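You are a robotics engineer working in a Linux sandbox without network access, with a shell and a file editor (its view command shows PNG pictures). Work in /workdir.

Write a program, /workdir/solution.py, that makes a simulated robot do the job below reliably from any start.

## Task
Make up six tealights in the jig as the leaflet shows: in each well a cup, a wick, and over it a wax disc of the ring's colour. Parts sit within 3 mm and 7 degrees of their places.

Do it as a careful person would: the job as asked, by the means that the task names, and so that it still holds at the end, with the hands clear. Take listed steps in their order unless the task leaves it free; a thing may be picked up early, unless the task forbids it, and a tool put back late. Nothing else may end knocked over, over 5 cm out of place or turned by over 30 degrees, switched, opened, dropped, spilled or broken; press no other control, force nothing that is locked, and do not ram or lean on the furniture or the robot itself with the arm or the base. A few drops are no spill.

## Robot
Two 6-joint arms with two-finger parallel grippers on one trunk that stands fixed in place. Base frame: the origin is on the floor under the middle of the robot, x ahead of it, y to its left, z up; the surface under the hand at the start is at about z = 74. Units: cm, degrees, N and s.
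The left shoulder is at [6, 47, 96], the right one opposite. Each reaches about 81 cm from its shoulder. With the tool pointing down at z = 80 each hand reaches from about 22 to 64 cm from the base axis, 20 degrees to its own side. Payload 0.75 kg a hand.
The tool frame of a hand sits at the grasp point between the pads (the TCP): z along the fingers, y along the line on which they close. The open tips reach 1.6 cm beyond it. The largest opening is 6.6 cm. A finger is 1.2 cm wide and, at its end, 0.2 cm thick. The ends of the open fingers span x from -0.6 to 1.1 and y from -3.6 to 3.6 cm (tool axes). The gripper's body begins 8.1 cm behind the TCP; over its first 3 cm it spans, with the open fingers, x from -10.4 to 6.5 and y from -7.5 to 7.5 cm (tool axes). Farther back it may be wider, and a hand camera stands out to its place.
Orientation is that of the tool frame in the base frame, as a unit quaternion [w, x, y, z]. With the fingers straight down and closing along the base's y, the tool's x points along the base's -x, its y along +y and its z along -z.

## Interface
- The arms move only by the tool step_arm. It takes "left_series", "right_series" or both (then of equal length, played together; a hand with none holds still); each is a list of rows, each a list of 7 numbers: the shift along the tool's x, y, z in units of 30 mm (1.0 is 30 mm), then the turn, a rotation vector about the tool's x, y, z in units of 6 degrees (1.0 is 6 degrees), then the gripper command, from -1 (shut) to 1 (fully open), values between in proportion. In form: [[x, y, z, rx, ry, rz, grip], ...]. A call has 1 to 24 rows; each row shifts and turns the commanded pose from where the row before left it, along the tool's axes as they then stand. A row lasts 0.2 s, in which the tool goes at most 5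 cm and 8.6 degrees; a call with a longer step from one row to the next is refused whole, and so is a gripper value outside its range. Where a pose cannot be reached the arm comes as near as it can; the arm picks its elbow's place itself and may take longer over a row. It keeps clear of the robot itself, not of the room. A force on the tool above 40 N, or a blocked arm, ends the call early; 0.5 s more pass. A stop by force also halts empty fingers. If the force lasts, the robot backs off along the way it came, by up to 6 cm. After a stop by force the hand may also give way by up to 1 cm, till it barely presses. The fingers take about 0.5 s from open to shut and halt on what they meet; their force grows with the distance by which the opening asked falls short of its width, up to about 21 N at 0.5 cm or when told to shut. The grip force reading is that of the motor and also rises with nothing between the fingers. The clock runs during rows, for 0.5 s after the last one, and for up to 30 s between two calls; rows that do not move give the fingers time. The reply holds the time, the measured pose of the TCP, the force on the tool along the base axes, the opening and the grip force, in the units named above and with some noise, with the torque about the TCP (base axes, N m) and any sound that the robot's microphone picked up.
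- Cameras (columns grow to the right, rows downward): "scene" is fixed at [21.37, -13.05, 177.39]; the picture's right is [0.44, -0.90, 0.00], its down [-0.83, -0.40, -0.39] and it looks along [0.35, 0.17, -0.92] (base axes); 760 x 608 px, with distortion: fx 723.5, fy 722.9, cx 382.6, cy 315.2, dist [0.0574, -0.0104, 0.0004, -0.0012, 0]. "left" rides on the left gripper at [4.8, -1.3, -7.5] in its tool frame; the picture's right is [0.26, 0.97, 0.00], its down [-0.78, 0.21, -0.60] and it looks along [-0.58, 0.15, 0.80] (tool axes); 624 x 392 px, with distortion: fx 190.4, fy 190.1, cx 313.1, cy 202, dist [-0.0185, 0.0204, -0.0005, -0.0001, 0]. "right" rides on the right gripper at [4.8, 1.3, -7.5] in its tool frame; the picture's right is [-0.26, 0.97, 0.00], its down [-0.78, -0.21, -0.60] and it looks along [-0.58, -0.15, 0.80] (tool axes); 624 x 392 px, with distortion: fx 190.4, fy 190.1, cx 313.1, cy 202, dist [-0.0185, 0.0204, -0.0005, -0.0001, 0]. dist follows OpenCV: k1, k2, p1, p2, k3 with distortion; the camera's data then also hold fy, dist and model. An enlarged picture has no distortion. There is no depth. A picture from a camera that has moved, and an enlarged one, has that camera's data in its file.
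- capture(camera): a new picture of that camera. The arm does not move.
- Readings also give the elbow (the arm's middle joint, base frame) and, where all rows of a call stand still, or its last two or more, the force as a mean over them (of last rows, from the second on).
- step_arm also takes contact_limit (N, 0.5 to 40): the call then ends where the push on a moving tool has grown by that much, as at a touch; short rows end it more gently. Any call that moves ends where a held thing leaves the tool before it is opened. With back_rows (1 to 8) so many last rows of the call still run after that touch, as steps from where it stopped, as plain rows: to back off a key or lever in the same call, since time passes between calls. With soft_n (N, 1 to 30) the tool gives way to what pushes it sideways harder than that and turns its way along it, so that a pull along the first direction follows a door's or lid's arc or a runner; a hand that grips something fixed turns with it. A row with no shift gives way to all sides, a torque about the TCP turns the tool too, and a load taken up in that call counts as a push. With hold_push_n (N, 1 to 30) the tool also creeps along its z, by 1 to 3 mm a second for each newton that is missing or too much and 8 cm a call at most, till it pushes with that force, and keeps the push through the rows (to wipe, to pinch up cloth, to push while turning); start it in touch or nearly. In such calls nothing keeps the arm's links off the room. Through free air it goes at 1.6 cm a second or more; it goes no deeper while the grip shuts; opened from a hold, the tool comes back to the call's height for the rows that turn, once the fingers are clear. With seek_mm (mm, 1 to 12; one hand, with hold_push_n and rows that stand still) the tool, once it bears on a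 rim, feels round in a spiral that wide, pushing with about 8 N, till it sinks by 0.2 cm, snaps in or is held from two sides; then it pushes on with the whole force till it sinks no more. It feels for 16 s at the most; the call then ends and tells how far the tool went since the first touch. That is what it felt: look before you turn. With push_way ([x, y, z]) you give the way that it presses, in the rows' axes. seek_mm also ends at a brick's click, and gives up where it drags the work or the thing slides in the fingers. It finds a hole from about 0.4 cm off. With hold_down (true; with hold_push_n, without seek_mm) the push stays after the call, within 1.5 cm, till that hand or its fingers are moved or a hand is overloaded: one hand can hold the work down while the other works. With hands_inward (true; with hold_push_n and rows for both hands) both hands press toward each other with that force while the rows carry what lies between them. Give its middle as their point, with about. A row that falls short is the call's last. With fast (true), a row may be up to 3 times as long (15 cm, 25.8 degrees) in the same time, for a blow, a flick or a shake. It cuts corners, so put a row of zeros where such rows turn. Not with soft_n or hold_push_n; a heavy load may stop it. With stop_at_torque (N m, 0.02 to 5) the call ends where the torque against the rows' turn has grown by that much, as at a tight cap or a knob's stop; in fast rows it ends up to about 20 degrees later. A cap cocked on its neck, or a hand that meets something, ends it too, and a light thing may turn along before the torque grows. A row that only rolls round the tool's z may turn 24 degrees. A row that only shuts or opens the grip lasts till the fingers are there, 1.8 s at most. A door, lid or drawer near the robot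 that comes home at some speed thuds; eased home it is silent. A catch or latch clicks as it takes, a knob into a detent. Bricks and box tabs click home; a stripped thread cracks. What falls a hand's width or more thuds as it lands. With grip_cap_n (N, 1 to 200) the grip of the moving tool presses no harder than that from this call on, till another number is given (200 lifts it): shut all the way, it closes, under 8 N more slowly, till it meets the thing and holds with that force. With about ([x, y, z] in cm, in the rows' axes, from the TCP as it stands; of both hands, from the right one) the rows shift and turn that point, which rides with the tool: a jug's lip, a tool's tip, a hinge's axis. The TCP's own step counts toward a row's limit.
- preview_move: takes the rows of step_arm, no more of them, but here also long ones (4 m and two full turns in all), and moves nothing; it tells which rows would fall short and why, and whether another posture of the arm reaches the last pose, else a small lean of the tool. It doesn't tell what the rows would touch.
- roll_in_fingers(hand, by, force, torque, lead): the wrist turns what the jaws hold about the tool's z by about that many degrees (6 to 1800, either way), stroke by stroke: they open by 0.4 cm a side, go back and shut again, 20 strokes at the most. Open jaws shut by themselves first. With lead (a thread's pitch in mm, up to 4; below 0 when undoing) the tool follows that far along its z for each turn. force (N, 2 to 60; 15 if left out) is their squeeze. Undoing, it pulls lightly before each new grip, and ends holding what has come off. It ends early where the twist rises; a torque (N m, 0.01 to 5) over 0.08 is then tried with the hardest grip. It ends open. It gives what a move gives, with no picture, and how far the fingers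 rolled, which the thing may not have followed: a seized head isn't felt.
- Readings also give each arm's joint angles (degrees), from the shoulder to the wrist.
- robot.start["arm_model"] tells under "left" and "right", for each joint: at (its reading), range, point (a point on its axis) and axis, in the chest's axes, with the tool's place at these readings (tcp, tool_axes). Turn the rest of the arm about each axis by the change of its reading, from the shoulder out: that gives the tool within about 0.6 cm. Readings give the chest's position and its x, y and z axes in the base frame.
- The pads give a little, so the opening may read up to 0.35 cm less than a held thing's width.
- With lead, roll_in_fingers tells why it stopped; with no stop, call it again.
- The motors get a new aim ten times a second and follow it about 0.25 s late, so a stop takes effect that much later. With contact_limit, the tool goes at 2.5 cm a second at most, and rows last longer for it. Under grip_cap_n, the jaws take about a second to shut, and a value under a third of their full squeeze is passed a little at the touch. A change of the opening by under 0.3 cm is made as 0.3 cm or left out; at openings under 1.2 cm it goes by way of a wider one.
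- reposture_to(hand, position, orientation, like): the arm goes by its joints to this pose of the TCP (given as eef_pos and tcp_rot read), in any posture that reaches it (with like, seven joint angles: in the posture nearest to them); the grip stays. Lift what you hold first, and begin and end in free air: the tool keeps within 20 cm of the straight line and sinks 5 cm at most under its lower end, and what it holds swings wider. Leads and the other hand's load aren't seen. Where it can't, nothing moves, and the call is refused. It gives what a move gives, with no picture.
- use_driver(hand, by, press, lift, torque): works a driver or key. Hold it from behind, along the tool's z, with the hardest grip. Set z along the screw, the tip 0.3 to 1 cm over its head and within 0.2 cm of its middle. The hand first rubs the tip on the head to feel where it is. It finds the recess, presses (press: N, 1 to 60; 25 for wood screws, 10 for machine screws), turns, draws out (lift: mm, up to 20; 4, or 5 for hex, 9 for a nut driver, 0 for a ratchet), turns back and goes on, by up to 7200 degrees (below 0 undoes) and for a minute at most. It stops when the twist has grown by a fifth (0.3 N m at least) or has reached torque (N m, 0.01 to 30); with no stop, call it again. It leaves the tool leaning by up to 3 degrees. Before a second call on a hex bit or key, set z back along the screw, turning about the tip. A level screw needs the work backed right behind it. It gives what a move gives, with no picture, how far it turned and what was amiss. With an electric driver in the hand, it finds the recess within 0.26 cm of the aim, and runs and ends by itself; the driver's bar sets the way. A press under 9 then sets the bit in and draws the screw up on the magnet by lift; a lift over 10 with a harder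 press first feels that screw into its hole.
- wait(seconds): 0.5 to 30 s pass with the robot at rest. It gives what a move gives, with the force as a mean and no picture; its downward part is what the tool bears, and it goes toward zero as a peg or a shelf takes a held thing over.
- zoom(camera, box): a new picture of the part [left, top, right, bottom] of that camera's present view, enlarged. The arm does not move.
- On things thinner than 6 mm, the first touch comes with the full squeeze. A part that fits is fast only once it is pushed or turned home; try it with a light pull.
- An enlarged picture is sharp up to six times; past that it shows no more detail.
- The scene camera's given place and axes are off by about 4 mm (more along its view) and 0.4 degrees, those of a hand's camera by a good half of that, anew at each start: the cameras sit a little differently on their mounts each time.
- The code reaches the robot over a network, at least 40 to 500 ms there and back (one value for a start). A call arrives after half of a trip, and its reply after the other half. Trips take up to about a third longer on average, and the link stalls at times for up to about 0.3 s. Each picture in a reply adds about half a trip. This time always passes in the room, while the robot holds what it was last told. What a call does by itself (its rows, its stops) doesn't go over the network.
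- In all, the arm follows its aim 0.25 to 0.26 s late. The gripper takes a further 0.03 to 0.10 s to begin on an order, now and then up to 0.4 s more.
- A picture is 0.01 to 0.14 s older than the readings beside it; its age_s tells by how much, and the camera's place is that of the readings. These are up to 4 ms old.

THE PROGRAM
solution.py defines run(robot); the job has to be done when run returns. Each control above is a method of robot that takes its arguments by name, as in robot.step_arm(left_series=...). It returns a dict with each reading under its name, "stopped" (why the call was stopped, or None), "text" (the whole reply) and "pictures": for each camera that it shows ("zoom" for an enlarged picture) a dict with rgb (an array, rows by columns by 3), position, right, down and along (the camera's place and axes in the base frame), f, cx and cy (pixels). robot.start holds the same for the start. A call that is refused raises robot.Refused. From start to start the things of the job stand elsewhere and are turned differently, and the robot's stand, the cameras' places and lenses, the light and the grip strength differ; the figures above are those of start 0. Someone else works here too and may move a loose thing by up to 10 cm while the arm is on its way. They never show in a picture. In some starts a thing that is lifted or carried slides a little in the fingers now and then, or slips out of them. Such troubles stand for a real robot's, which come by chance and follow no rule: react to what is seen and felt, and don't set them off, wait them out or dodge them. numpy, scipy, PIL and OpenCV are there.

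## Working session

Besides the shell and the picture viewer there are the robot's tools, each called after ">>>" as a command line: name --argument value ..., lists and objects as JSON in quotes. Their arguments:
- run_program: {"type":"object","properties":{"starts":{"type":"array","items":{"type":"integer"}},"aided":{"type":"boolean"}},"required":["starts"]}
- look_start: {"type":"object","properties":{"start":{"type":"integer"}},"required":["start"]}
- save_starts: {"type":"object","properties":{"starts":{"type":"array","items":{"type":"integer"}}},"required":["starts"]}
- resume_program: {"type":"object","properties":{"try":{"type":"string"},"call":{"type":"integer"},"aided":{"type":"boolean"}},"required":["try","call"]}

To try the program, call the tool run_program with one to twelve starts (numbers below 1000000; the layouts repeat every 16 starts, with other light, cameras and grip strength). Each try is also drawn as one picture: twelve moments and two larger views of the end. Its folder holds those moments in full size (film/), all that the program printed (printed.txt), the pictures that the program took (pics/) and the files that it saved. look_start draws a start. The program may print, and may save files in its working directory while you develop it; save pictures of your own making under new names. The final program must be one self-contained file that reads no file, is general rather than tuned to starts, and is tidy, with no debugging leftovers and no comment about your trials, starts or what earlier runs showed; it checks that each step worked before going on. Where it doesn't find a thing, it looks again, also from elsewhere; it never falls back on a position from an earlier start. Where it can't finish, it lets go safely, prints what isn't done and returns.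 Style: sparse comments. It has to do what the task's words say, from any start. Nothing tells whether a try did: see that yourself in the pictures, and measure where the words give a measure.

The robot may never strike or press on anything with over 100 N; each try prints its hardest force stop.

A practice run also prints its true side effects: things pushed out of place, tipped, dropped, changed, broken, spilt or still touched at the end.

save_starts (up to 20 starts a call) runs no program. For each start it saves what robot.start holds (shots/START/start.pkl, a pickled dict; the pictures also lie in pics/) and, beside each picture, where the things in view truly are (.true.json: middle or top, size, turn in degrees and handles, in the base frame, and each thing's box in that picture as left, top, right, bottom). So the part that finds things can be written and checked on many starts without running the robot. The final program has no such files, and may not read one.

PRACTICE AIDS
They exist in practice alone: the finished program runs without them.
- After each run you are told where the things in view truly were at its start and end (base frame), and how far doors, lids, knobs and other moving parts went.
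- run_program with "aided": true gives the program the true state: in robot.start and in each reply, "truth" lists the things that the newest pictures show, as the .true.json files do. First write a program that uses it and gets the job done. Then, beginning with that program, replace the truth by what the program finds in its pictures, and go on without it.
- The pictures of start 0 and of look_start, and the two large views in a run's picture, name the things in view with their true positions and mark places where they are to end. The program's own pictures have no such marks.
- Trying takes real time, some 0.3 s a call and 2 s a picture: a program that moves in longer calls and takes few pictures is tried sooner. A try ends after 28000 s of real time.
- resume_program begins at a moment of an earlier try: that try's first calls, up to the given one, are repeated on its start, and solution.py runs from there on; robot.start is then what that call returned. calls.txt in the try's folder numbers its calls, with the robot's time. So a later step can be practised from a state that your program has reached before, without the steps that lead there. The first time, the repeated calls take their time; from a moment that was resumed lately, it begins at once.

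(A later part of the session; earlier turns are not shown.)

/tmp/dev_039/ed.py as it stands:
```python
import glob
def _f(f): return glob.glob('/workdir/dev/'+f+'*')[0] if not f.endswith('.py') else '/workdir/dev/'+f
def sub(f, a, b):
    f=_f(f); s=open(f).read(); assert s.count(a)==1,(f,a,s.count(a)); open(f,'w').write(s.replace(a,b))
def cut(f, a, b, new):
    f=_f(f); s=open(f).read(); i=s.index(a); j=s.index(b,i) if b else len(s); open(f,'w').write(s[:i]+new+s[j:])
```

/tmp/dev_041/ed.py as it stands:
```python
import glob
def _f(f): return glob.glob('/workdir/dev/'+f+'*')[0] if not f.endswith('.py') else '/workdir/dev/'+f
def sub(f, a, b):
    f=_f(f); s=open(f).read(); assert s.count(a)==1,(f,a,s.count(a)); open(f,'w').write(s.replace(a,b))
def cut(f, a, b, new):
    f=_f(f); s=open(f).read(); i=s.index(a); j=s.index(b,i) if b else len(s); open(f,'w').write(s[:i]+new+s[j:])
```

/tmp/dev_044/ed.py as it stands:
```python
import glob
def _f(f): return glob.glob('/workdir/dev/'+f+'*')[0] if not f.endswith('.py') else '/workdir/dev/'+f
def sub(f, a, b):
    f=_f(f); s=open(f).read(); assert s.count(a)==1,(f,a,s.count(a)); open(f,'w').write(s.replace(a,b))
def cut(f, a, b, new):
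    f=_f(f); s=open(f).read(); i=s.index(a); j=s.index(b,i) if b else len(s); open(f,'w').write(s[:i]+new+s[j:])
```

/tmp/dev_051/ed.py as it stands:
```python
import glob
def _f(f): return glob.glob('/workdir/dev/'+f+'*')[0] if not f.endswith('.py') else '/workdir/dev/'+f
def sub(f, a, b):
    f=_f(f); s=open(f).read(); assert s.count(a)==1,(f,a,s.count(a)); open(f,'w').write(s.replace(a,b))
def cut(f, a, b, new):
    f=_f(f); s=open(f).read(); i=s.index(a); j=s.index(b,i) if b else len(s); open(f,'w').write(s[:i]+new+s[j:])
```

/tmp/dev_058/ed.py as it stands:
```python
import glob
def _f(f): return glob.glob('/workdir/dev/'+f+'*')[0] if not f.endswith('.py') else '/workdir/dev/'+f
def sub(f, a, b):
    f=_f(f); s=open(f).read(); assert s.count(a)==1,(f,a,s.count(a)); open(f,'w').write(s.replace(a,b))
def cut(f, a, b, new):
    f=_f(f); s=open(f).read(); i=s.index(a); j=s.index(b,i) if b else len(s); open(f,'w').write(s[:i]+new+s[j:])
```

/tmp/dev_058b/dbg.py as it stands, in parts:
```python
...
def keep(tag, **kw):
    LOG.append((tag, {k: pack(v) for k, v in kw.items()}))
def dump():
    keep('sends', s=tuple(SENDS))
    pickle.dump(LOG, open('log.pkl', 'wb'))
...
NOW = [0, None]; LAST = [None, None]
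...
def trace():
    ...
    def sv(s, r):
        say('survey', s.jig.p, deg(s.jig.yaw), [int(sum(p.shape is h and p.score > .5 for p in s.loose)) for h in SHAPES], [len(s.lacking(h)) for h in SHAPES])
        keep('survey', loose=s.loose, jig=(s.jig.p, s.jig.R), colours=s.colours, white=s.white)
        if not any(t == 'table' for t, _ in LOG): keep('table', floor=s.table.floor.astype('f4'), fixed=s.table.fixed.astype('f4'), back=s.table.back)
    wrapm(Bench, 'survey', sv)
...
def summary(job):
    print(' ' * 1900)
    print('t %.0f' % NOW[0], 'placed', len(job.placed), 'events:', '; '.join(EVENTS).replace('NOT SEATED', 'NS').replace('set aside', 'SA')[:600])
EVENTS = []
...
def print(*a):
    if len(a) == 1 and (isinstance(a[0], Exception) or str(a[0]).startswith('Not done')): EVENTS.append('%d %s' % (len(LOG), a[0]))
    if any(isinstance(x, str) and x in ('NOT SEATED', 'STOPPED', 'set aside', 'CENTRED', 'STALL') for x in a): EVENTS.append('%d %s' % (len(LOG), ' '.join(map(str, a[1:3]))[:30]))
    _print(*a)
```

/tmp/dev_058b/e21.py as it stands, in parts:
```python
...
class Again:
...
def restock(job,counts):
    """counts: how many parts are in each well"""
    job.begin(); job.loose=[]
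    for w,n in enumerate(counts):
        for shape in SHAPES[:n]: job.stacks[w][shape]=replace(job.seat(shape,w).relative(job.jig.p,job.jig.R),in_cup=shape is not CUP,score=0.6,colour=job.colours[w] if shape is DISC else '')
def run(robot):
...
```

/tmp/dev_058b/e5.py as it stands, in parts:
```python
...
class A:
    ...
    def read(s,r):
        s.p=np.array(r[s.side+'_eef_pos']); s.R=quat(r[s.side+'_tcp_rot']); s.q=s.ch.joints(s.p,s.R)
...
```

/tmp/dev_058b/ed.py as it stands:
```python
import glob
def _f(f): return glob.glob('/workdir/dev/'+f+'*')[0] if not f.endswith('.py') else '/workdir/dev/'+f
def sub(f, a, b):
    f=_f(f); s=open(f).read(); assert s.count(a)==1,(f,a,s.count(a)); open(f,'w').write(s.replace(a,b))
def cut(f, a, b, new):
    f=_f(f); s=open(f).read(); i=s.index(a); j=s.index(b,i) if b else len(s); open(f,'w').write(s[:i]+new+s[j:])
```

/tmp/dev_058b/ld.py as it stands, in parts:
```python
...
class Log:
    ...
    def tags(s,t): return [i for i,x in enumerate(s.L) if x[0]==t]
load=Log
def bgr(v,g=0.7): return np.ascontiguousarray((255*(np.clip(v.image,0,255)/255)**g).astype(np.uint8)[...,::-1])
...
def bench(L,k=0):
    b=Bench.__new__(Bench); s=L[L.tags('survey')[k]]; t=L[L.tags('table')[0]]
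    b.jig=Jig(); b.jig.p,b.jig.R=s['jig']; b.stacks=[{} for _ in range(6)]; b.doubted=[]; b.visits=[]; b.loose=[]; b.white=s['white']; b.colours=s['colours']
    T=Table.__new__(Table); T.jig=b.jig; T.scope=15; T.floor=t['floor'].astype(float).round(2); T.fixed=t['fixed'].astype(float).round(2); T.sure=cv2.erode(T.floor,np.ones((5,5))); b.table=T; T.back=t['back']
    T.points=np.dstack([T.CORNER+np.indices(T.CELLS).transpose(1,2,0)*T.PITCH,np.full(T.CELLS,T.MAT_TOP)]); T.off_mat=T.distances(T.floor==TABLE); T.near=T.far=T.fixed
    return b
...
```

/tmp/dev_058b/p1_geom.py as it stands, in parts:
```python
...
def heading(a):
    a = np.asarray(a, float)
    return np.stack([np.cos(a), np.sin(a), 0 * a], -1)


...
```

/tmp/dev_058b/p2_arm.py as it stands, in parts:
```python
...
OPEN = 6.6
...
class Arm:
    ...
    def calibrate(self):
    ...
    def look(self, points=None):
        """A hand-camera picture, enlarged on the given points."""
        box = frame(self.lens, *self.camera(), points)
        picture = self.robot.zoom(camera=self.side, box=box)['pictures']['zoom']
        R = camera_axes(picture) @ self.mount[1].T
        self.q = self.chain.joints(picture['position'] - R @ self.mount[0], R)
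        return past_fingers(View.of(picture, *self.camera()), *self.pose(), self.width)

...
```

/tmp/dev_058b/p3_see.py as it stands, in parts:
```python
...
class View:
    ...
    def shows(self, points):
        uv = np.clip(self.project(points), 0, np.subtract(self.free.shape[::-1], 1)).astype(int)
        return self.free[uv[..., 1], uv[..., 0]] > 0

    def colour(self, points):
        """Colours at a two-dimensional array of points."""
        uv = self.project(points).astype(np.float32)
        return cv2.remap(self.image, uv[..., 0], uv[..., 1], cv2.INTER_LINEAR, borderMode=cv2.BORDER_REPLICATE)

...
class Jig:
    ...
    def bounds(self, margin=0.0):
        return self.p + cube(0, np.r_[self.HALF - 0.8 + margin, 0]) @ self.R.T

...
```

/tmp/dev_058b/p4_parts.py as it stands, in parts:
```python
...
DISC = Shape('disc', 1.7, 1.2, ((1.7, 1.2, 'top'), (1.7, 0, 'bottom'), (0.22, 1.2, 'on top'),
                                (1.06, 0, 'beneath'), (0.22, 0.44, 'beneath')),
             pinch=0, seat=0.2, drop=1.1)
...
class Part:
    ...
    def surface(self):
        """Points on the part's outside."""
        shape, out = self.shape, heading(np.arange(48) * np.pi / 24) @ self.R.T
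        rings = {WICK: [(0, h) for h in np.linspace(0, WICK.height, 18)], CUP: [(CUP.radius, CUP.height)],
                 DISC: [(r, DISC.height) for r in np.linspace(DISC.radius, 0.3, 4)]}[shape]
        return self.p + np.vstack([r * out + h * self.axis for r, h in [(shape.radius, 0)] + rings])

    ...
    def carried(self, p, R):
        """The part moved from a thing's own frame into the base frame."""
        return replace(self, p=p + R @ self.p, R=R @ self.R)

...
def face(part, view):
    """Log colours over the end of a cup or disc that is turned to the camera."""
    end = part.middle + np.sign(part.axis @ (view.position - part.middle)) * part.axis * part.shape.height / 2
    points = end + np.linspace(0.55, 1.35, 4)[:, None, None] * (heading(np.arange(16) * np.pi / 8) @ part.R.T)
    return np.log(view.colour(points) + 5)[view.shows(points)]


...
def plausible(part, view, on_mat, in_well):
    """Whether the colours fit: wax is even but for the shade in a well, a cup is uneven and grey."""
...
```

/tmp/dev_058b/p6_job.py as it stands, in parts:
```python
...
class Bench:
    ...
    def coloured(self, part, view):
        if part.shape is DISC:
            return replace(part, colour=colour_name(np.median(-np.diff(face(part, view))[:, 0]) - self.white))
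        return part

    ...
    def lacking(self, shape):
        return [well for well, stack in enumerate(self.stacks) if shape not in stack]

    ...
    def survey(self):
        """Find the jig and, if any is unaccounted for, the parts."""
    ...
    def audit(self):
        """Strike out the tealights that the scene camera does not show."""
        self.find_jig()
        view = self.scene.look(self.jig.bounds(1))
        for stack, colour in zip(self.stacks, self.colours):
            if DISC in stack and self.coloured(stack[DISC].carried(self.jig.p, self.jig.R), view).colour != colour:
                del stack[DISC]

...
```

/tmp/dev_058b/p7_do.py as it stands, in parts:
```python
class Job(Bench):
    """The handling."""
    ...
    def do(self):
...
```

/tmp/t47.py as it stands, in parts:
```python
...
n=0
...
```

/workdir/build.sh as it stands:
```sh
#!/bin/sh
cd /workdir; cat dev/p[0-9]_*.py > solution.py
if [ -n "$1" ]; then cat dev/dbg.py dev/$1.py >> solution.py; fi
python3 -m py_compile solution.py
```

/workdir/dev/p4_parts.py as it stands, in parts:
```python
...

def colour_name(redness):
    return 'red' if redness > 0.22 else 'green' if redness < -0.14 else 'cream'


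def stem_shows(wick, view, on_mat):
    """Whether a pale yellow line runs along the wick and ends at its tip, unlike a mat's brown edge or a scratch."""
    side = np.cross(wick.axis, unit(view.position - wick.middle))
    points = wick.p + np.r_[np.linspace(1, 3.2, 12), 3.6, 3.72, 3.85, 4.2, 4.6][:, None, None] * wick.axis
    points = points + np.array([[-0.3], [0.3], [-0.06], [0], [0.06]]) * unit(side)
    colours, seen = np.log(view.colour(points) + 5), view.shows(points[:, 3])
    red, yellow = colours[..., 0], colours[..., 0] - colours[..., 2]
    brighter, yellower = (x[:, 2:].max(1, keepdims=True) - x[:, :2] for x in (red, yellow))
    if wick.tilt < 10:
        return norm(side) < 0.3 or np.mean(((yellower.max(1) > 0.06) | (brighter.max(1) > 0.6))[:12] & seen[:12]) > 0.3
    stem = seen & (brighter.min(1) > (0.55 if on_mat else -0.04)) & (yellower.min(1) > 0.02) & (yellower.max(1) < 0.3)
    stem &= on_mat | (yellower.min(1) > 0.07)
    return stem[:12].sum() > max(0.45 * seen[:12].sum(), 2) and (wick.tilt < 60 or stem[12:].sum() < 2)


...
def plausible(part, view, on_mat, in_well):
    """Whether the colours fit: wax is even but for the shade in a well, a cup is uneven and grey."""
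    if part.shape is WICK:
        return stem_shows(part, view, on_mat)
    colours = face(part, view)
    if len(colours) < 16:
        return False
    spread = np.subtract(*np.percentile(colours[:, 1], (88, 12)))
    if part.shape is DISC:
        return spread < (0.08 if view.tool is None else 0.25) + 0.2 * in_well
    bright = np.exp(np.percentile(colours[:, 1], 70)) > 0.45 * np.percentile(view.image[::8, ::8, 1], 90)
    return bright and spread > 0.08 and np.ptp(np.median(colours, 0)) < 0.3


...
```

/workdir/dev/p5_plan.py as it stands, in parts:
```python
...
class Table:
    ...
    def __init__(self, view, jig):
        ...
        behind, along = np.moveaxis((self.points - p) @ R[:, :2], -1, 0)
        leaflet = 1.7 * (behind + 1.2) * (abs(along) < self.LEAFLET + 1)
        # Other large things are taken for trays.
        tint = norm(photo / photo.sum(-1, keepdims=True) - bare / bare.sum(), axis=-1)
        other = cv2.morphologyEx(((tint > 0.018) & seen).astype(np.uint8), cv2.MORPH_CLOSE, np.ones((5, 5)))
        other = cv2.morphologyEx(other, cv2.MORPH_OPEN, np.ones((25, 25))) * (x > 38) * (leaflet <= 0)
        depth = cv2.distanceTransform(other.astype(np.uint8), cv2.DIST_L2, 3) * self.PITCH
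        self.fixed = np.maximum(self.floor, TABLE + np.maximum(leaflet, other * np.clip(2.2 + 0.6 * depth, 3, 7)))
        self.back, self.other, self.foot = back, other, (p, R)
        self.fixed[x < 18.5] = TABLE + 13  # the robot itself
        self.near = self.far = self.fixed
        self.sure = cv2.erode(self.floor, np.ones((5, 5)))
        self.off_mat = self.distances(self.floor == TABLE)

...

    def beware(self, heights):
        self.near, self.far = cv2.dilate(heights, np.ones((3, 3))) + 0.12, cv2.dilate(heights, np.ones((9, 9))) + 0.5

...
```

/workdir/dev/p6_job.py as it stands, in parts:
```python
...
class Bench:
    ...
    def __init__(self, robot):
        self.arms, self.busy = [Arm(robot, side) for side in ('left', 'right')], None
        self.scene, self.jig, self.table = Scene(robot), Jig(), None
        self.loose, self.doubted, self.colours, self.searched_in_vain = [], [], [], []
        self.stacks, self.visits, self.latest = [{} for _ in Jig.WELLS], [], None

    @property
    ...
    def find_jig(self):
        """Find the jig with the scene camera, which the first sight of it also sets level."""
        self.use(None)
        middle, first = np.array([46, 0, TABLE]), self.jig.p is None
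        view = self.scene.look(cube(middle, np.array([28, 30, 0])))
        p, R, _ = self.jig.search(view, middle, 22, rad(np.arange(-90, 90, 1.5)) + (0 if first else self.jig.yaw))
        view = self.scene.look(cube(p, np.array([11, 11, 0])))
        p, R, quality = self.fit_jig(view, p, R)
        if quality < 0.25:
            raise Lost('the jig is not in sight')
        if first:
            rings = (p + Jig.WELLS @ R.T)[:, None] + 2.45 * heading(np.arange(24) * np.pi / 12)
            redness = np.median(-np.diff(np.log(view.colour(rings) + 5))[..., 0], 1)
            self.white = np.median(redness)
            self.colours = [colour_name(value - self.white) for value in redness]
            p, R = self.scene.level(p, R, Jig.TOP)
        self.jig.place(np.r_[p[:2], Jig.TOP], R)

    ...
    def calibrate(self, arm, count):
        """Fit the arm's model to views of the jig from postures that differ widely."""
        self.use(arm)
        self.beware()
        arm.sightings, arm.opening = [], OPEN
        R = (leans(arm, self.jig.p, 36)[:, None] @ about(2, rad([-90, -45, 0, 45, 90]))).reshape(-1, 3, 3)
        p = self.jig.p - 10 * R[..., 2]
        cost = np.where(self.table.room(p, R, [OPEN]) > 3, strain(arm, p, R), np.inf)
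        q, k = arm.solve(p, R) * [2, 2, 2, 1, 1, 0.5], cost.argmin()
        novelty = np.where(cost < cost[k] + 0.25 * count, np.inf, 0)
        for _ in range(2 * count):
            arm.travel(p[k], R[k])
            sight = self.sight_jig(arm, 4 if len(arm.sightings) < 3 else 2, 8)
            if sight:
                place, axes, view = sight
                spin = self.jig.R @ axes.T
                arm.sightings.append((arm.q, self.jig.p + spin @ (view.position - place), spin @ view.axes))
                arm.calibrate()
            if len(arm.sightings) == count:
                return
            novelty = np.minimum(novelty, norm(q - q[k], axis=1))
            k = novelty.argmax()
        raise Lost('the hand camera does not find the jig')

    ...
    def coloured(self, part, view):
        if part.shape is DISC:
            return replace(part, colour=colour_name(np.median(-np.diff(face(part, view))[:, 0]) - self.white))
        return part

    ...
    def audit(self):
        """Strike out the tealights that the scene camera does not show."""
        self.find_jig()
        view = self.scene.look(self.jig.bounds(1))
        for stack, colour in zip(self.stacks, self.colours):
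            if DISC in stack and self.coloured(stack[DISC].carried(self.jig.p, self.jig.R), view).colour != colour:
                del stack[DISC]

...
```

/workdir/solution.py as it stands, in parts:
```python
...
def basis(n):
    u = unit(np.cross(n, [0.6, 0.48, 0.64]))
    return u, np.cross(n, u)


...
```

```bash
cd /workdir && cat > /tmp/v4.py <<'E'
exec(open('/workdir/dev/ld.py').read())
from multiprocessing import Pool
runs=sorted(os.path.basename(r) for r in glob.glob('/workdir/runs/0*') if os.path.basename(r)[:3] in ('058','044','041','040'))
def one(run):
    L=load(run); b=bench(L); res={}
    for i in L.tags('ident'):
        part=L[i]['part']
        if part.shape is not DISC: continue
        j=i
        while L.L[j][0]!='look': j-=1
        v=L[j]['v']; f=face(part,v)
        if len(f)>16: res.setdefault((L[j]['side'][0],part.colour[0]),[]).append(np.median(-np.diff(f)[:,0])-b.white)
    sc=[]
    for part in L[L.tags('survey')[0]]['loose']:
        if part.shape is DISC:
            vs=[L[i]['v'] for i in L.tags('scene')[3:21]]
            vs=[v for v in vs if v.shows(part.surface()).all()]
            if vs: sc.append((np.median(-np.diff(face(part,vs[0]))[:,0])-b.white))
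    return run+' '+' '.join('%s%s %5.2f..%5.2f'%(*k,min(x),max(x)) for k,x in sorted(res.items()))+'  scene '+' '.join('%.2f'%x for x in sorted(sc))
with Pool(4) as p: print('\n'.join(p.map(one,runs)))
E
python3 /tmp/v4.py 2>&1 | tail -50
```

```text
040_start32 rc  0.03.. 0.04 rg -0.28..-0.26 rr  0.55.. 0.80  scene -0.30 -0.27 0.00 0.00 0.74 0.83
040_start33 rc -0.02.. 0.01 rg -0.29..-0.25 rr  0.79.. 0.81  scene -0.34 -0.27 -0.00 0.00 0.73 0.81
040_start34 rc -0.00..-0.00 rg -0.33..-0.32 rr  0.66.. 0.75  scene -0.32 -0.31 0.00 0.01 0.62 0.83
040_start36 rc -0.03..-0.01 rg -0.32..-0.29 rr  0.62.. 0.79  scene -0.28 -0.26 -0.00 0.00 0.52 0.74
040_start38 rc  0.02.. 0.03 rg -0.30..-0.29 rr  0.67.. 0.70  scene -0.34 -0.33 0.00 0.01 0.56 0.70
040_start39 rc  0.03.. 0.03 rg -0.30..-0.24 rr  0.72.. 0.86  scene -0.30 -0.25 0.00 0.00 0.51 0.72
040_start40 rc  0.05.. 0.05 rg -0.30..-0.16 rr  0.63.. 0.85  scene -0.32 -0.27 0.00 0.00 0.71 0.75
040_start41 rc  0.03.. 0.04 rg -0.30..-0.30 rr  0.68.. 0.87  scene -0.31 -0.31 -0.00 0.00 0.70 0.77
040_start43 rc -0.06..-0.06 rg -0.34..-0.31 rr  0.54.. 0.73  scene -0.28 -0.25 -0.00 -0.00 0.67 0.74
040_start44 rc  0.02.. 0.05 rg -0.30..-0.28 rr  0.68.. 0.84  scene -0.30 -0.23 0.00 0.00 0.51 0.83
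040_start51 rc  0.03.. 0.03 rg -0.27..-0.23 rr  0.69.. 0.83  scene -0.35 -0.27 0.00 0.00 0.52 0.70
040_start53 rc -0.03..-0.03 rg -0.36..-0.30 rr  0.47.. 0.80  scene -0.30 -0.30 0.00 0.01 0.60 0.74
041_start45 rc -0.02..-0.00 rg -0.34..-0.26 rr  0.50.. 0.79  scene -0.27 -0.25 0.02 0.05 0.60 0.70
041_start46 rc -0.02..-0.01 rg -0.35..-0.29 rr  0.63.. 0.73  scene -0.31 -0.28 0.00 0.00 0.54 0.61
041_start47 rc  0.04.. 0.07 rg -0.28..-0.27 rr  0.64.. 0.88  scene -0.32 -0.28 0.00 0.01 0.62 0.80
041_start52   scene -0.31 -0.29 0.00 0.01 0.69 0.80
041_start54 rc  0.05.. 0.05 rg -0.28..-0.22 rr  0.68.. 0.80  scene -0.34 -0.33 0.00 0.01 0.55 0.70
041_start57 rc -0.03..-0.01 rg -0.34..-0.34 rr  0.75.. 0.83  scene -0.28 -0.28 0.00 0.00 0.58 0.74
041_start58 rc -0.02..-0.01 rg -0.33..-0.29 rr  0.54.. 0.81  scene -0.30 -0.23 -0.00 -0.00 0.66 0.69
041_start60 rc -0.01.. 0.01 rg -0.34..-0.31 rr  0.66.. 0.78  scene -0.28 -0.25 0.00 0.00 0.50 0.83
041_start67 rc -0.00.. 0.01 rg -0.31..-0.29 rr  0.69.. 0.81  scene -0.34 -0.27 -0.00 0.01 0.56 0.73
041_start69 rc  0.03.. 0.03 rg -0.30..-0.29 rr  0.49.. 0.85  scene -0.31 -0.29 0.00 0.01 0.64 0.67
044_start48 rc -0.01..-0.00 rg -0.32..-0.29 rr  0.49.. 0.78  scene -0.31 -0.30 0.00 0.00 0.78 0.79
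044_start49 rc -0.01.. 0.00 rg -0.31..-0.29 rr  0.74.. 0.82  scene -0.33 -0.31 -0.00 -0.00 0.68 0.80
044_start50 lr  0.81.. 0.85 rc  0.00.. 0.02 rg -0.32..-0.31 rr  0.48.. 0.78  scene -0.32 -0.31 -0.00 0.00 0.61 0.84
044_start55 rc  0.03.. 0.03 rg -0.29..-0.23 rr  0.73.. 0.86  scene -0.29 -0.23 -0.00 -0.00 0.52 0.70
044_start56 rc -0.03..-0.03 rg -0.37..-0.24 rr  0.53.. 0.77  scene -0.33 -0.27 0.01 0.01 0.70 0.74
044_start59 rc  0.01.. 0.02 rg -0.28..-0.24 rr  0.61.. 0.80  scene -0.28 -0.24 0.01 0.01 0.60 0.71
044_start61 rc -0.00.. 0.01 rg -0.33..-0.25 rr  0.53.. 0.81  scene -0.30 -0.28 0.00 0.01 0.57 0.60
044_start62 rc -0.00..-0.00 rg -0.34..-0.29 rr  0.63.. 0.75  scene -0.33 -0.29 0.00 0.00 0.69 0.73
044_start63 lr  0.73.. 0.79 rc -0.04..-0.02 rg -0.37..-0.36 rr  0.56.. 0.78  scene -0.32 -0.29 -0.00 0.01 0.64 0.81
044_start68 lr  0.68.. 0.79 rc -0.03..-0.02 rg -0.33..-0.29 rr  0.59.. 0.79  scene -0.31 -0.28 0.01 0.01 0.62 0.78
044_start73 rc -0.01..-0.00 rg -0.34..-0.34 rr  0.75.. 0.81  scene -0.27 -0.27 0.00 0.00 0.51 0.71
044_start83 rc -0.00.. 0.03 rg -0.28..-0.26 rr  0.67.. 0.83  scene -0.33 -0.27 0.00 0.00 0.56 0.75
058_start64 rc -0.02..-0.00 rg -0.32..-0.28 rr  0.49.. 0.77  scene -0.27 -0.26 -0.00 -0.00 0.69 0.84
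058_start65 rc -0.10..-0.07 rg -0.43..-0.35 rr  0.66.. 0.70  scene -0.33 -0.28 -0.00 0.00 0.70 0.80
058_start66 rc -0.03..-0.01 rg -0.34..-0.33 rr  0.66.. 0.74  scene -0.31 -0.31 0.00 0.00 0.61 0.84
058_start70 rc -0.06..-0.03 rg -0.36..-0.34 rr  0.57.. 0.67  scene -0.33 -0.32 0.01 0.01 0.59 0.70
058_start71 rc -0.03..-0.02 rg -0.36..-0.33 rr  0.70.. 0.79  scene -0.32 -0.32 -0.00 0.00 0.67 0.78
058_start72 rc  0.05.. 0.06 rg -0.28..-0.14 rr  0.58.. 0.85  scene -0.26 -0.19 -0.00 -0.00 0.69 0.75
058_start74 rc -0.01.. 0.03 rg -0.29..-0.26 rr  0.60.. 0.84  scene -0.29 -0.23 0.01 0.01 0.66 0.68
058_start75 rc -0.00.. 0.01 rg -0.28..-0.23 rr  0.58.. 0.80  scene -0.29 -0.29 0.00 0.01 0.68 0.76
058_start76 rc  0.02.. 0.04 rg -0.31..-0.25 rr  0.73.. 0.81  scene -0.28 -0.26 -0.00 0.00 0.53 0.83
058_start77 rc  0.03.. 0.05 rg -0.29..-0.23 rr  0.57.. 0.87  scene -0.31 -0.29 0.01 0.01 0.57 0.66
058_start78 rc  0.03.. 0.04 rg -0.31..-0.27 rr  0.72.. 0.80  scene -0.31 -0.28 -0.00 0.00 0.59 0.66
058_start79 rc -0.04..-0.01 rg -0.36..-0.34 rr  0.56.. 0.80  scene -0.28 -0.25 0.00 0.02 0.61 0.81
```

```bash
cd /workdir && python3 - <<'E'
exec(open('dev/ed.py').read())
sub('p5_plan',"        self.back, self.other, self.foot = back, other, (p, R)\n","")
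sub('p6_job',"""        self.loose, self.doubted, self.colours, self.searched_in_vain = [], [], [], []
""","""        self.loose, self.doubted, self.colours, self.searched_in_vain = [], [], [], []
        self.white = {}  # the redness of cream to the camera of each arm, and (under None) to the scene camera
""")
cut('p6_job',"            rings = (p + Jig.WELLS @ R.T)[:, None] + 2.45","            p, R = self.scene.level","""            rings = ring_redness(view, p, R)
            self.white[None] = np.median(rings)
            self.colours = [colour_name(ring - self.white[None]) for ring in rings]
""")
sub('p6_job',"        arm.sightings, arm.opening = [], OPEN\n","        arm.sightings, arm.opening, rings = [], OPEN, []\n")
sub('p6_job',"""                arm.calibrate()
""","""                arm.calibrate()
                rings.append(ring_redness(view, place, axes))
                self.white[arm] = np.median(rings)
""")
sub('p6_job',"colour_name(np.median(-np.diff(face(part, view))[:, 0]) - self.white))","colour_name(redness(face(part, view)) - self.white[self.busy]))")
cut('p4_parts',"def colour_name","def stem_shows",'''def redness(colours):
    return np.median(colours[..., 0] - colours[..., 1], -1)


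def unevenness(colours):
    return np.subtract(*np.percentile(colours[:, 1], (88, 12)))


def ring_redness(view, p, R):
    rings = (p + Jig.WELLS @ R.T)[:, None] + np.mean(Jig.RING) * heading(np.arange(24) * np.pi / 12)
    return redness(np.log(view.colour(rings) + 5))


def colour_name(excess):
    return 'red' if excess > 0.22 else 'green' if excess < -0.08 else 'cream'


''')
sub('p4_parts',"    spread = np.subtract(*np.percentile(colours[:, 1], (88, 12)))\n","    spread = unevenness(colours)\n")
cut('p6_job',"            if DISC in stack and self.coloured(","\n    def beware","""            disc = stack[DISC].carried(self.jig.p, self.jig.R) if DISC in stack else None
            if disc and (self.coloured(disc, view).colour != colour or unevenness(face(disc, view)) > 0.13):
                del stack[DISC]
""")
sub('dbg.py',"white=s.white)","white=s.white[None])")
sub('dbg.py',", back=s.table.back)",")")
sub('dbg.py',"    print('t %.0f' % NOW[0],","    print('white', np.array(list(job.white.values())), 't %.0f' % NOW[0],")
sub('ld.py',"; T.back=t['back']","")
sub('ld.py',"b.white=s['white']","b.white={None:s['white']}; b.busy=None")
E
awk 'length>120 {print FILENAME": "FNR}' dev/p?_*.py; awk '$2>1338 && $2<1348' runs/058_start77/calls.txt; grep -n "restock\|^def run" -A0 dev/e24.py
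```

```text
826 1338.4 s step_arm
827 1338.6 s zoom
828 1340.1 s step_arm
829 1340.3 s zoom
830 1342.4 s step_arm
831 1346.0 s step_arm
7:def restock(job,counts):
--
12:def run(robot):
--
15:    restock(job,[2]*6); job.survey(); job.latest=job.jig.p
```

```bash
cd /workdir && python3 - <<'E'
s=open('dev/e21.py').read()
s=s[:s.index('def run(robot)')]+'''def run(robot):
  try:
    job=Job(Again(robot)); trace(); QUIET.append(1)
    restock(job,[3]*6); job.audit(); print('lacking',job.lacking(DISC),job.colours); job.survey()
    job.do()
    keep('end',v=job.scene.look(job.jig.bounds(1)))
    summary(job)
  finally: dump()
'''
open('dev/e25.py','w').write(s)
E
./build.sh e25
```

```text
(no output)
```

>>> resume_program --try "058_start77" --call 829

```text
start 77: the program ran to its end; ended at 1392 s after 38 calls; force stops 0; side effects: none; picture: runs/059_start77/film.png
truly, at the start (base frame, cm): tealight jig middle [51.4, 2.4, 75.1], turned 165.0 degrees; tealight cup middle [47.2, 34.9, 75.6], turned 88.0 degrees; wick middle [66.0, 34.3, 76.6], turned 142.0 degrees; cream wax disc middle [45.6, -21.7, 75.5], turned 169.0 degrees; tealight cup middle [47.0, 27.9, 75.6], turned 88.0 degrees; wick middle [55.0, 33.4, 76.6], turned 84.0 degrees; red wax disc middle [52.8, -12.3, 75.5], turned 18.0 degrees; tealight cup middle [48.2, 22.0, 75.6], turned -163.0 degrees; wick middle [65.3, 37.9, 76.6], turned -40.0 degrees; green wax disc middle [60.8, -22.6, 75.5], turned -109.0 degrees; tealight cup middle [56.6, 39.1, 75.5], turned 28.0 degrees; wick middle [67.0, -15.2, 76.6], turned 143.0 degrees; red wax disc middle [49.4, -33.6, 75.5], turned -79.0 degrees; tealight cup middle [66.7, 20.7, 75.6], turned 122.0 degrees; wick middle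 [55.1, -25.2, 76.6], turned -61.0 degrees; green wax disc middle [66.5, -27.1, 75.5], turned -53.0 degrees
truly, at the end (base frame, cm): tealight jig middle [35.1, -0.4, 75.1], turned 166.0 degrees; tealight cup middle [29.5, 4.4, 76.3], turned 32.0 degrees; wick middle [42.3, 1.2, 77.4], turned 109.0 degrees; cream wax disc middle [27.9, -2.0, 76.3], turned -180.0 degrees; tealight cup middle [35.9, 2.8, 76.3], turned 70.0 degrees; wick middle [29.5, 4.4, 77.4], turned 47.0 degrees; red wax disc middle [35.9, 2.8, 76.3], turned 37.0 degrees; tealight cup middle [27.9, -2.0, 76.3], turned 160.0 degrees; wick middle [35.9, 2.8, 77.4], turned -86.0 degrees; green wax disc middle [34.2, -3.6, 76.3], turned -88.0 degrees; tealight cup middle [34.3, -3.6, 76.3], turned -62.0 degrees; wick middle [40.7, -5.3, 77.4], turned 164.0 degrees; red wax disc middle [40.6, -5.3, 76.3], turned -79.0 degrees; tealight cup middle [40.6, -5.3, 76.3], turned 85.0 degrees; wick middle [34.2, -3.6, 77.4], turned -29.0 degrees; green wax disc middle [29.5, 4.4, 76.3], turned 6.0 degrees
  21  1354 survey [34.63 -0.4  76.2 ] -14.61 [1, 0, 4] [6, 6, 6]
lacking [] ['cream', 'green', 'green', 'red', 'red', 'cream']
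  28  1354 survey [34.63 -0.4  76.2 ] -14.61 [0, 0, 0] [0, 0, 0]
                                                                                                                                                                                                                                                                                                                                                                                                                                                                                                                                                                                                                                                                                                                                                                                                                                                                                                                                                                                                                                                                                                                                                                                                                                                                                                                                                                                                                                                                                                                                                                                                                                                                                                                                                                                                                                                                                                                                                                            
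white [0.01] t 1354 placed 18 events:
```

```bash
cd /workdir && cat > /tmp/v5.py <<'E'
exec(open('/workdir/dev/ld.py').read())
L=load('059_start77'); b=bench(L,1); 
sc=L.tags('scene'); i=[j for j in sc if j<28][-3]; print(sc)
ims=[]
for i in sc[-6:]:
  v=L[i]['v']
  for w,col in zip(Jig.WELLS,b.colours):
    d=Part(DISC,w+[0,0,DISC.seat-Jig.DEPTH],np.eye(3)).carried(b.jig.p,b.jig.R)
    f=face(d,v)
    if len(f): print(i,col,'%.2f %.2f'%(redness(f),unevenness(f)),end=' | ')
  print()
cv2.imwrite('/tmp/a.png',bgr(L[sc[-1]]['v'],1))
E
python3 /tmp/v5.py
```

```text
[0, 1, 2, 3, 4, 5, 6, 7, 8, 9, 10, 11, 12, 13, 14, 15, 16, 17, 18, 19, 20, 23, 24, 25, 26, 27, 29]
23 cream 0.01 0.01 | 23 green -0.19 0.03 | 23 green -0.17 0.03 | 23 red 0.44 0.02 | 23 red 0.45 0.02 | 23 cream -0.00 0.04 | 
24 cream 0.01 0.02 | 24 green -0.19 0.03 | 24 green -0.17 0.02 | 24 red 0.44 0.03 | 24 red 0.45 0.03 | 24 cream -0.00 0.11 | 
25 cream 0.01 0.02 | 25 green -0.19 0.02 | 25 green -0.17 0.02 | 25 red 0.44 0.03 | 25 red 0.45 0.03 | 25 cream 0.00 0.10 | 
26 cream 0.01 0.02 | 26 green -0.19 0.03 | 26 green -0.17 0.02 | 26 red 0.44 0.03 | 26 red 0.45 0.02 | 26 cream -0.00 0.04 | 
27 cream 0.01 0.02 | 27 green -0.19 0.03 | 27 green -0.17 0.02 | 27 red 0.44 0.03 | 27 red 0.45 0.03 | 27 cream 0.00 0.11 | 
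29 cream 0.01 0.02 | 29 green -0.19 0.02 | 29 green -0.17 0.03 | 29 red 0.45 0.03 | 29 red 0.45 0.03 | 29 cream 0.00 0.10 | 
```

View /tmp/a.png

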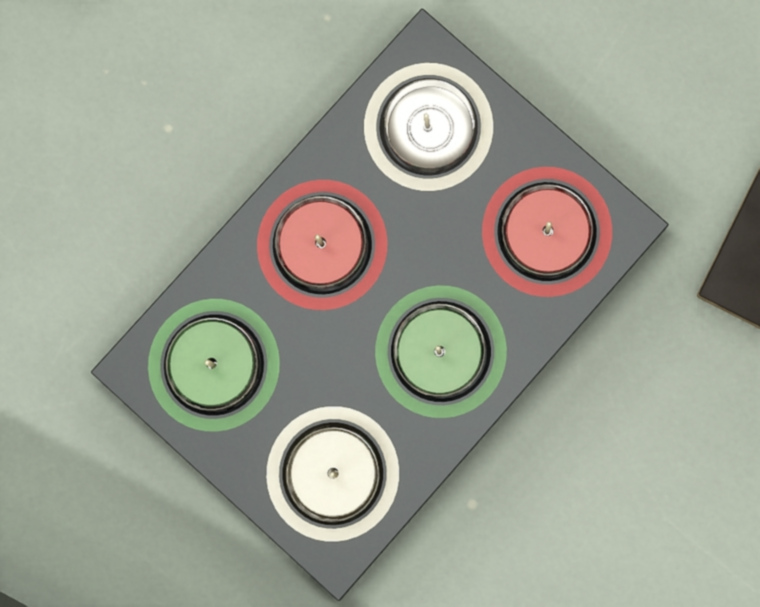

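```bash
cd /workdir && python3 - <<'E'
exec(open('dev/ed.py').read())
sub('p4_parts','''def unevenness(colours):
    return np.subtract(*np.percentile(colours[:, 1], (88, 12)))


''','')
sub('p4_parts',"    spread = unevenness(colours)\n","    spread = np.subtract(*np.percentile(colours[:, 1], (88, 12)))\n")
sub('p6_job',"if disc and (self.coloured(disc, view).colour != colour or unevenness(face(disc, view)) > 0.13):","if disc and not (self.coloured(disc, view).colour == colour and plausible(disc, view, False, False)):")
E
./build.sh e25
```

```text
(no output)
```

>>> resume_program --try "058_start77" --call 829

```text
start 77: the program ran to its end; ended at 1724 s after 204 calls; force stops 0; side effects: none; picture: runs/060_start77/film.png
truly, at the start (base frame, cm): tealight jig middle [51.4, 2.4, 75.1], turned 165.0 degrees; tealight cup middle [47.2, 34.9, 75.6], turned 88.0 degrees; wick middle [66.0, 34.3, 76.6], turned 142.0 degrees; cream wax disc middle [45.6, -21.7, 75.5], turned 169.0 degrees; tealight cup middle [47.0, 27.9, 75.6], turned 88.0 degrees; wick middle [55.0, 33.4, 76.6], turned 84.0 degrees; red wax disc middle [52.8, -12.3, 75.5], turned 18.0 degrees; tealight cup middle [48.2, 22.0, 75.6], turned -163.0 degrees; wick middle [65.3, 37.9, 76.6], turned -40.0 degrees; green wax disc middle [60.8, -22.6, 75.5], turned -109.0 degrees; tealight cup middle [56.6, 39.1, 75.5], turned 28.0 degrees; wick middle [67.0, -15.2, 76.6], turned 143.0 degrees; red wax disc middle [49.4, -33.6, 75.5], turned -79.0 degrees; tealight cup middle [66.7, 20.7, 75.6], turned 122.0 degrees; wick middle [55.1, -25.2, 76.6], turned -61.0 degrees; green wax disc middle [66.5, -27.1, 75.5], turned -53.0 degrees
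truly, at the end (base frame, cm): tealight jig middle [35.1, -0.4, 75.1], turned 166.0 degrees; tealight cup middle [29.5, 4.4, 76.3], turned 32.0 degrees; wick middle [42.2, 1.2, 77.4], turned 111.0 degrees; cream wax disc middle [27.9, -2.0, 76.3], turned -180.0 degrees; tealight cup middle [35.9, 2.8, 76.3], turned 70.0 degrees; wick middle [29.5, 4.4, 77.4], turned 47.0 degrees; red wax disc middle [35.9, 2.8, 76.3], turned 37.0 degrees; tealight cup middle [27.9, -2.0, 76.3], turned 160.0 degrees; wick middle [35.9, 2.8, 77.4], turned -86.0 degrees; green wax disc middle [34.2, -3.6, 76.3], turned -88.0 degrees; tealight cup middle [34.3, -3.6, 76.3], turned -62.0 degrees; wick middle [40.7, -5.3, 77.4], turned 164.0 degrees; red wax disc middle [40.6, -5.3, 76.3], turned -79.0 degrees; tealight cup middle [40.6, -5.3, 76.3], turned 85.0 degrees; wick middle [34.2, -3.6, 77.4], turned -29.0 degrees; green wax disc middle [29.5, 4.4, 76.3], turned 6.0 degrees
 tilt 8 beta 7 [0.2  0.   2.18] q [  51.   50. -102.   -4.   32.    7.] room [0.38]
  85  1669   held [ 0.43 -0.03  2.31] beta 8 d [ 0.18 -0.03  0.1 ] 0.7 deg s0.70 w 3.33
  90  1680   held [ 0.44 -0.03  2.3 ] beta 8 d [ 0.01 -0.   -0.01] 0.2 deg s0.66 w 3.33
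  92  1680   jig d [-0.   -0.01  0.01] 0.02 deg q0.87
  92  1680 SEATED 5 <wick [41.88  1.16 75.66] t0@-57 s0.65> off [0.   0.04 0.  ]
  93  1708 DIP 1 [-0.3 -0.4  0. ] depth 0.51 [-6.8, -10.7, 3.2]
  95  1715 SEATED 5 <disc [41.85  1.08 75.68] t0@51 s0.76> off [-0.03 -0.03 -0.08]
                                                                                                                                                                                                                                                                                                                                                                                                                                                                                                                                                                                                                                                                                                                                                                                                                                                                                                                                                                                                                                                                                                                                                                                                                                                                                                                                                                                                                                                                                                                                                                                                                                                                                                                                                                                                                                                                                                                                                                            
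white [ 0.01 -0.01  0.05] t 1724 placed 18 events: 80 SA
```

```bash
cd /workdir && ./build.sh && cp -r dev /tmp/dev_061 && wc solution.py && sed -n 1,135p solution.py && python3 -m pyflakes solution.py 2>&1 | head; python3 - <<'E'
import ast,re
s=open('/workdir/solution.py').read(); t=ast.parse(s)
names=[n.name for n in ast.walk(t) if isinstance(n,(ast.FunctionDef,ast.ClassDef))]+[x.id for n in ast.walk(t) if isinstance(n,ast.Assign) for y in n.targets for x in ast.walk(y) if isinstance(x,ast.Name)]+[x.attr for n in ast.walk(t) if isinstance(n,ast.Assign) for y in n.targets for x in ast.walk(y) if isinstance(x,ast.Attribute)]
print([n for n in set(names) if len(re.findall(r'\b'+n+r'\b',s))<2])
print(re.findall(r'print\(.*',s)); print(re.findall(r'# [^-].*',s))
E
```

```text
 1882 12264 95850 solution.py
"""Make up six tealights in the jig: cups, then wicks, then wax discs. Lengths are in cm."""
from dataclasses import dataclass, replace
from itertools import product

import cv2
import numpy as np
from scipy.optimize import least_squares
from scipy.spatial.transform import Rotation

UP = np.array([0.0, 0.0, 1.0])
TABLE = 74.0
TOOL_DOWN = np.diag([-1.0, 1.0, -1.0])
rad, deg, norm = np.radians, np.degrees, np.linalg.norm


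# ---------------------------------------------------------------- geometry

def unit(v):
    v = np.asarray(v, float)
    return v / np.maximum(norm(v, axis=-1, keepdims=True), 1e-9)


def dot(a, b):
    return (a * b).sum(-1)


def turn(v):
    v = np.asarray(v, float)
    return Rotation.from_rotvec(v.reshape(-1, 3)).as_matrix().reshape(v.shape + (3,))


def about(axis, angle):
    return turn(np.asarray(angle, float)[..., None] * np.eye(3)[axis])


def rotvec(R):
    return Rotation.from_matrix(R).as_rotvec()


def angle_between(a, b):
    return deg(np.arccos(np.clip(dot(unit(a), unit(b)), -1, 1)))


def wrap(a):
    return (a + np.pi) % (2 * np.pi) - np.pi


def heading(a):
    a = np.asarray(a, float)
    return np.stack([np.cos(a), np.sin(a), 0 * a], -1)


def swing(a, b):
    """The shortest rotation that takes direction a to direction b."""
    return turn(unit(np.cross(a, b)) * rad(angle_between(a, b))[..., None])


def basis(n):
    u = unit(np.cross(n, [0.6, 0.48, 0.64]))
    return u, np.cross(n, u)


class Chain:
    """Waist, shoulder, elbow, forearm roll, wrist pitch and tool roll of one arm."""
    TRUNK = np.array([13.4, 80.9])  # x and z of its upper front edge
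    BALLS = np.array([[x, side * y, z, radius] for side in (-1, 1) for x, y, z, radius in (
        (0, 2, -1.1, 7.5), (-0.4, 2.6, -7.7, 9.7), (-10.9, 2.4, -11.8, 4.8), (0.7, 1, -19.5, 7.2))])

    def __init__(self, model, chest):
        point = np.array(model['point']) + chest
        self.shoulder = point[1]
        self.upper = norm(point[3] - point[1])
        self.fore = norm(point[5] - point[3])
        self.hand = norm(np.array(model['tcp']) + chest - point[5])
        rise = np.arcsin((point[3, 2] - point[1, 2]) / self.upper)
        self.lowest = rise + rad(model['at'][1] - model['range'][1][1])

    def links(self, q):
        waist = about(2, q[..., 0])
        elbow = self.shoulder + self.upper * (waist @ about(1, -q[..., 1]))[..., 0]
        fore = waist @ about(1, -q[..., 1] - q[..., 2])
        wrist = elbow + self.fore * fore[..., 0]
        rolled = fore @ about(0, q[..., 3])
        R = rolled @ about(1, q[..., 4] + np.pi / 2) @ about(2, q[..., 5])
        axes = [waist[..., 2], -waist[..., 1], -waist[..., 1], fore[..., 0], rolled[..., 1], R[..., 2]]
        return elbow, wrist, wrist + self.hand * R[..., 2], R, axes

    def pose(self, q):
        return self.links(q)[2:4]

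    def levers(self, q, behind):
        """How a point so far behind the TCP moves with each joint."""
        elbow, wrist, tcp, R, axes = self.links(q)
        pivots = [self.shoulder, self.shoulder, elbow, wrist, wrist, wrist]
        return np.stack([np.cross(a, tcp - behind * R[..., 2] - o) for a, o in zip(axes, pivots)], -1)

    def joints(self, p, R):
        w = p - self.hand * R[..., 2] - self.shoulder
        a, b = self.upper, self.fore
        span = np.minimum(norm(w, axis=-1), a + b - 1e-6)
        q0 = np.arctan2(w[..., 1], w[..., 0])
        q1 = np.arcsin(w[..., 2] / norm(w, axis=-1)) + np.arccos(
            np.clip((a * a + span ** 2 - b * b) / (2 * a * span), -1, 1))
        q2 = -np.arccos(np.clip((span ** 2 - a * a - b * b) / (2 * a * b), -1, 1))
        M = np.swapaxes(about(2, q0) @ about(1, -q1 - q2), -1, -2) @ R
        q3 = np.arctan2(M[..., 1, 2], -M[..., 2, 2])
        q4 = np.arccos(np.clip(M[..., 0, 2], -1, 1))
        q5 = np.arctan2(M[..., 0, 1], -M[..., 0, 0])
        return np.stack([q0, q1, q2, q3, q4, q5], -1)

    def clearance(self, q):
        """How far the balls round the hand that the robot keeps off its trunk are from it."""
        p, R = self.pose(q)
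        beyond = (p[..., None, :] + self.BALLS[:, :3] @ np.swapaxes(R, -1, -2))[..., ::2] - self.TRUNK
        return (norm(np.maximum(beyond, 0), axis=-1) - self.BALLS[:, 3]).min(-1)

    def margin(self, q):
        """About the degrees left before a joint limit, full stretch, the wrist's singularity or the trunk."""
        d = deg(q)
        return np.min([d[..., 1] - deg(self.lowest), (-d[..., 2] - 22) / 2, (d[..., 2] + 160) / 2,
                       (115 - abs(d[..., 3])) / 2, (d[..., 4] - 14) / 2, 124 - d[..., 4],
                       165 - abs(d[..., 5]), 3 * self.clearance(q) - 3], axis=0)

    def station(self, bearing, radius, height, roll=0):
        """The joint angles with the tool pointing down at this place about the shoulder."""
        p = self.shoulder * [1, 1, 0] + radius * heading(rad(bearing)) + height * UP
        return self.joints(p, about(2, rad(bearing)) @ TOOL_DOWN @ about(2, rad(roll)))


# ---------------------------------------------------------------- arms

# Cross-sections of a finger in the tool frame, from its tip back.
FINGER = np.array([[[x, y, z] for x in xs for y in ys] for z, xs, ys in (
    (1.6, (-0.6, 0.75), (0, 0.25)), (-4, (-1.7, 1.9), (0.2, 2.8)), (-7, (-2.3, 3), (0.3, 3)))])
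OPEN = 6.6
python3.13: No module named pyflakes
['basis']
['print(trouble)', "print('Not done: nothing is made up, as the jig was not found.')", "print('Not done: the jig is not back in its place.')", "print(f'Not done: {len(self.lacking(shape))} of the wells lack their {shape.name}.')"]
['# x and z of its upper front edge', '# Cross-sections of a finger in the tool frame, from its tip back.', '# how far from its axis the fingers meet', '# its height over the floor of a well', '# the most that it may fall into its seat', '# A cup would be crushed by a grip across it, so it is taken by its wall.', '# Other large things are taken for trays.', '# the robot itself', '# newtons', '# how much wider than a part the fingers come and go', '# the hand could not stand it up', '# the redness of cream to the camera of each arm, and (under None) to the scene camera', '# where both arms reach all wells from above', "# a finger's flank would press the jig down"]
```

```bash
cd /workdir && python3 - <<'E'
exec(open('dev/ed.py').read())
cut('p1_geom',"def basis(n)","class Chain","")
E
./build.sh && python3 -c "import solution" && rm -rf __pycache__ && md5sum solution.py && cp solution.py /tmp/final_061.py
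```

```text
f9aa835857c1987fe47ec9681274e467  solution.py
```

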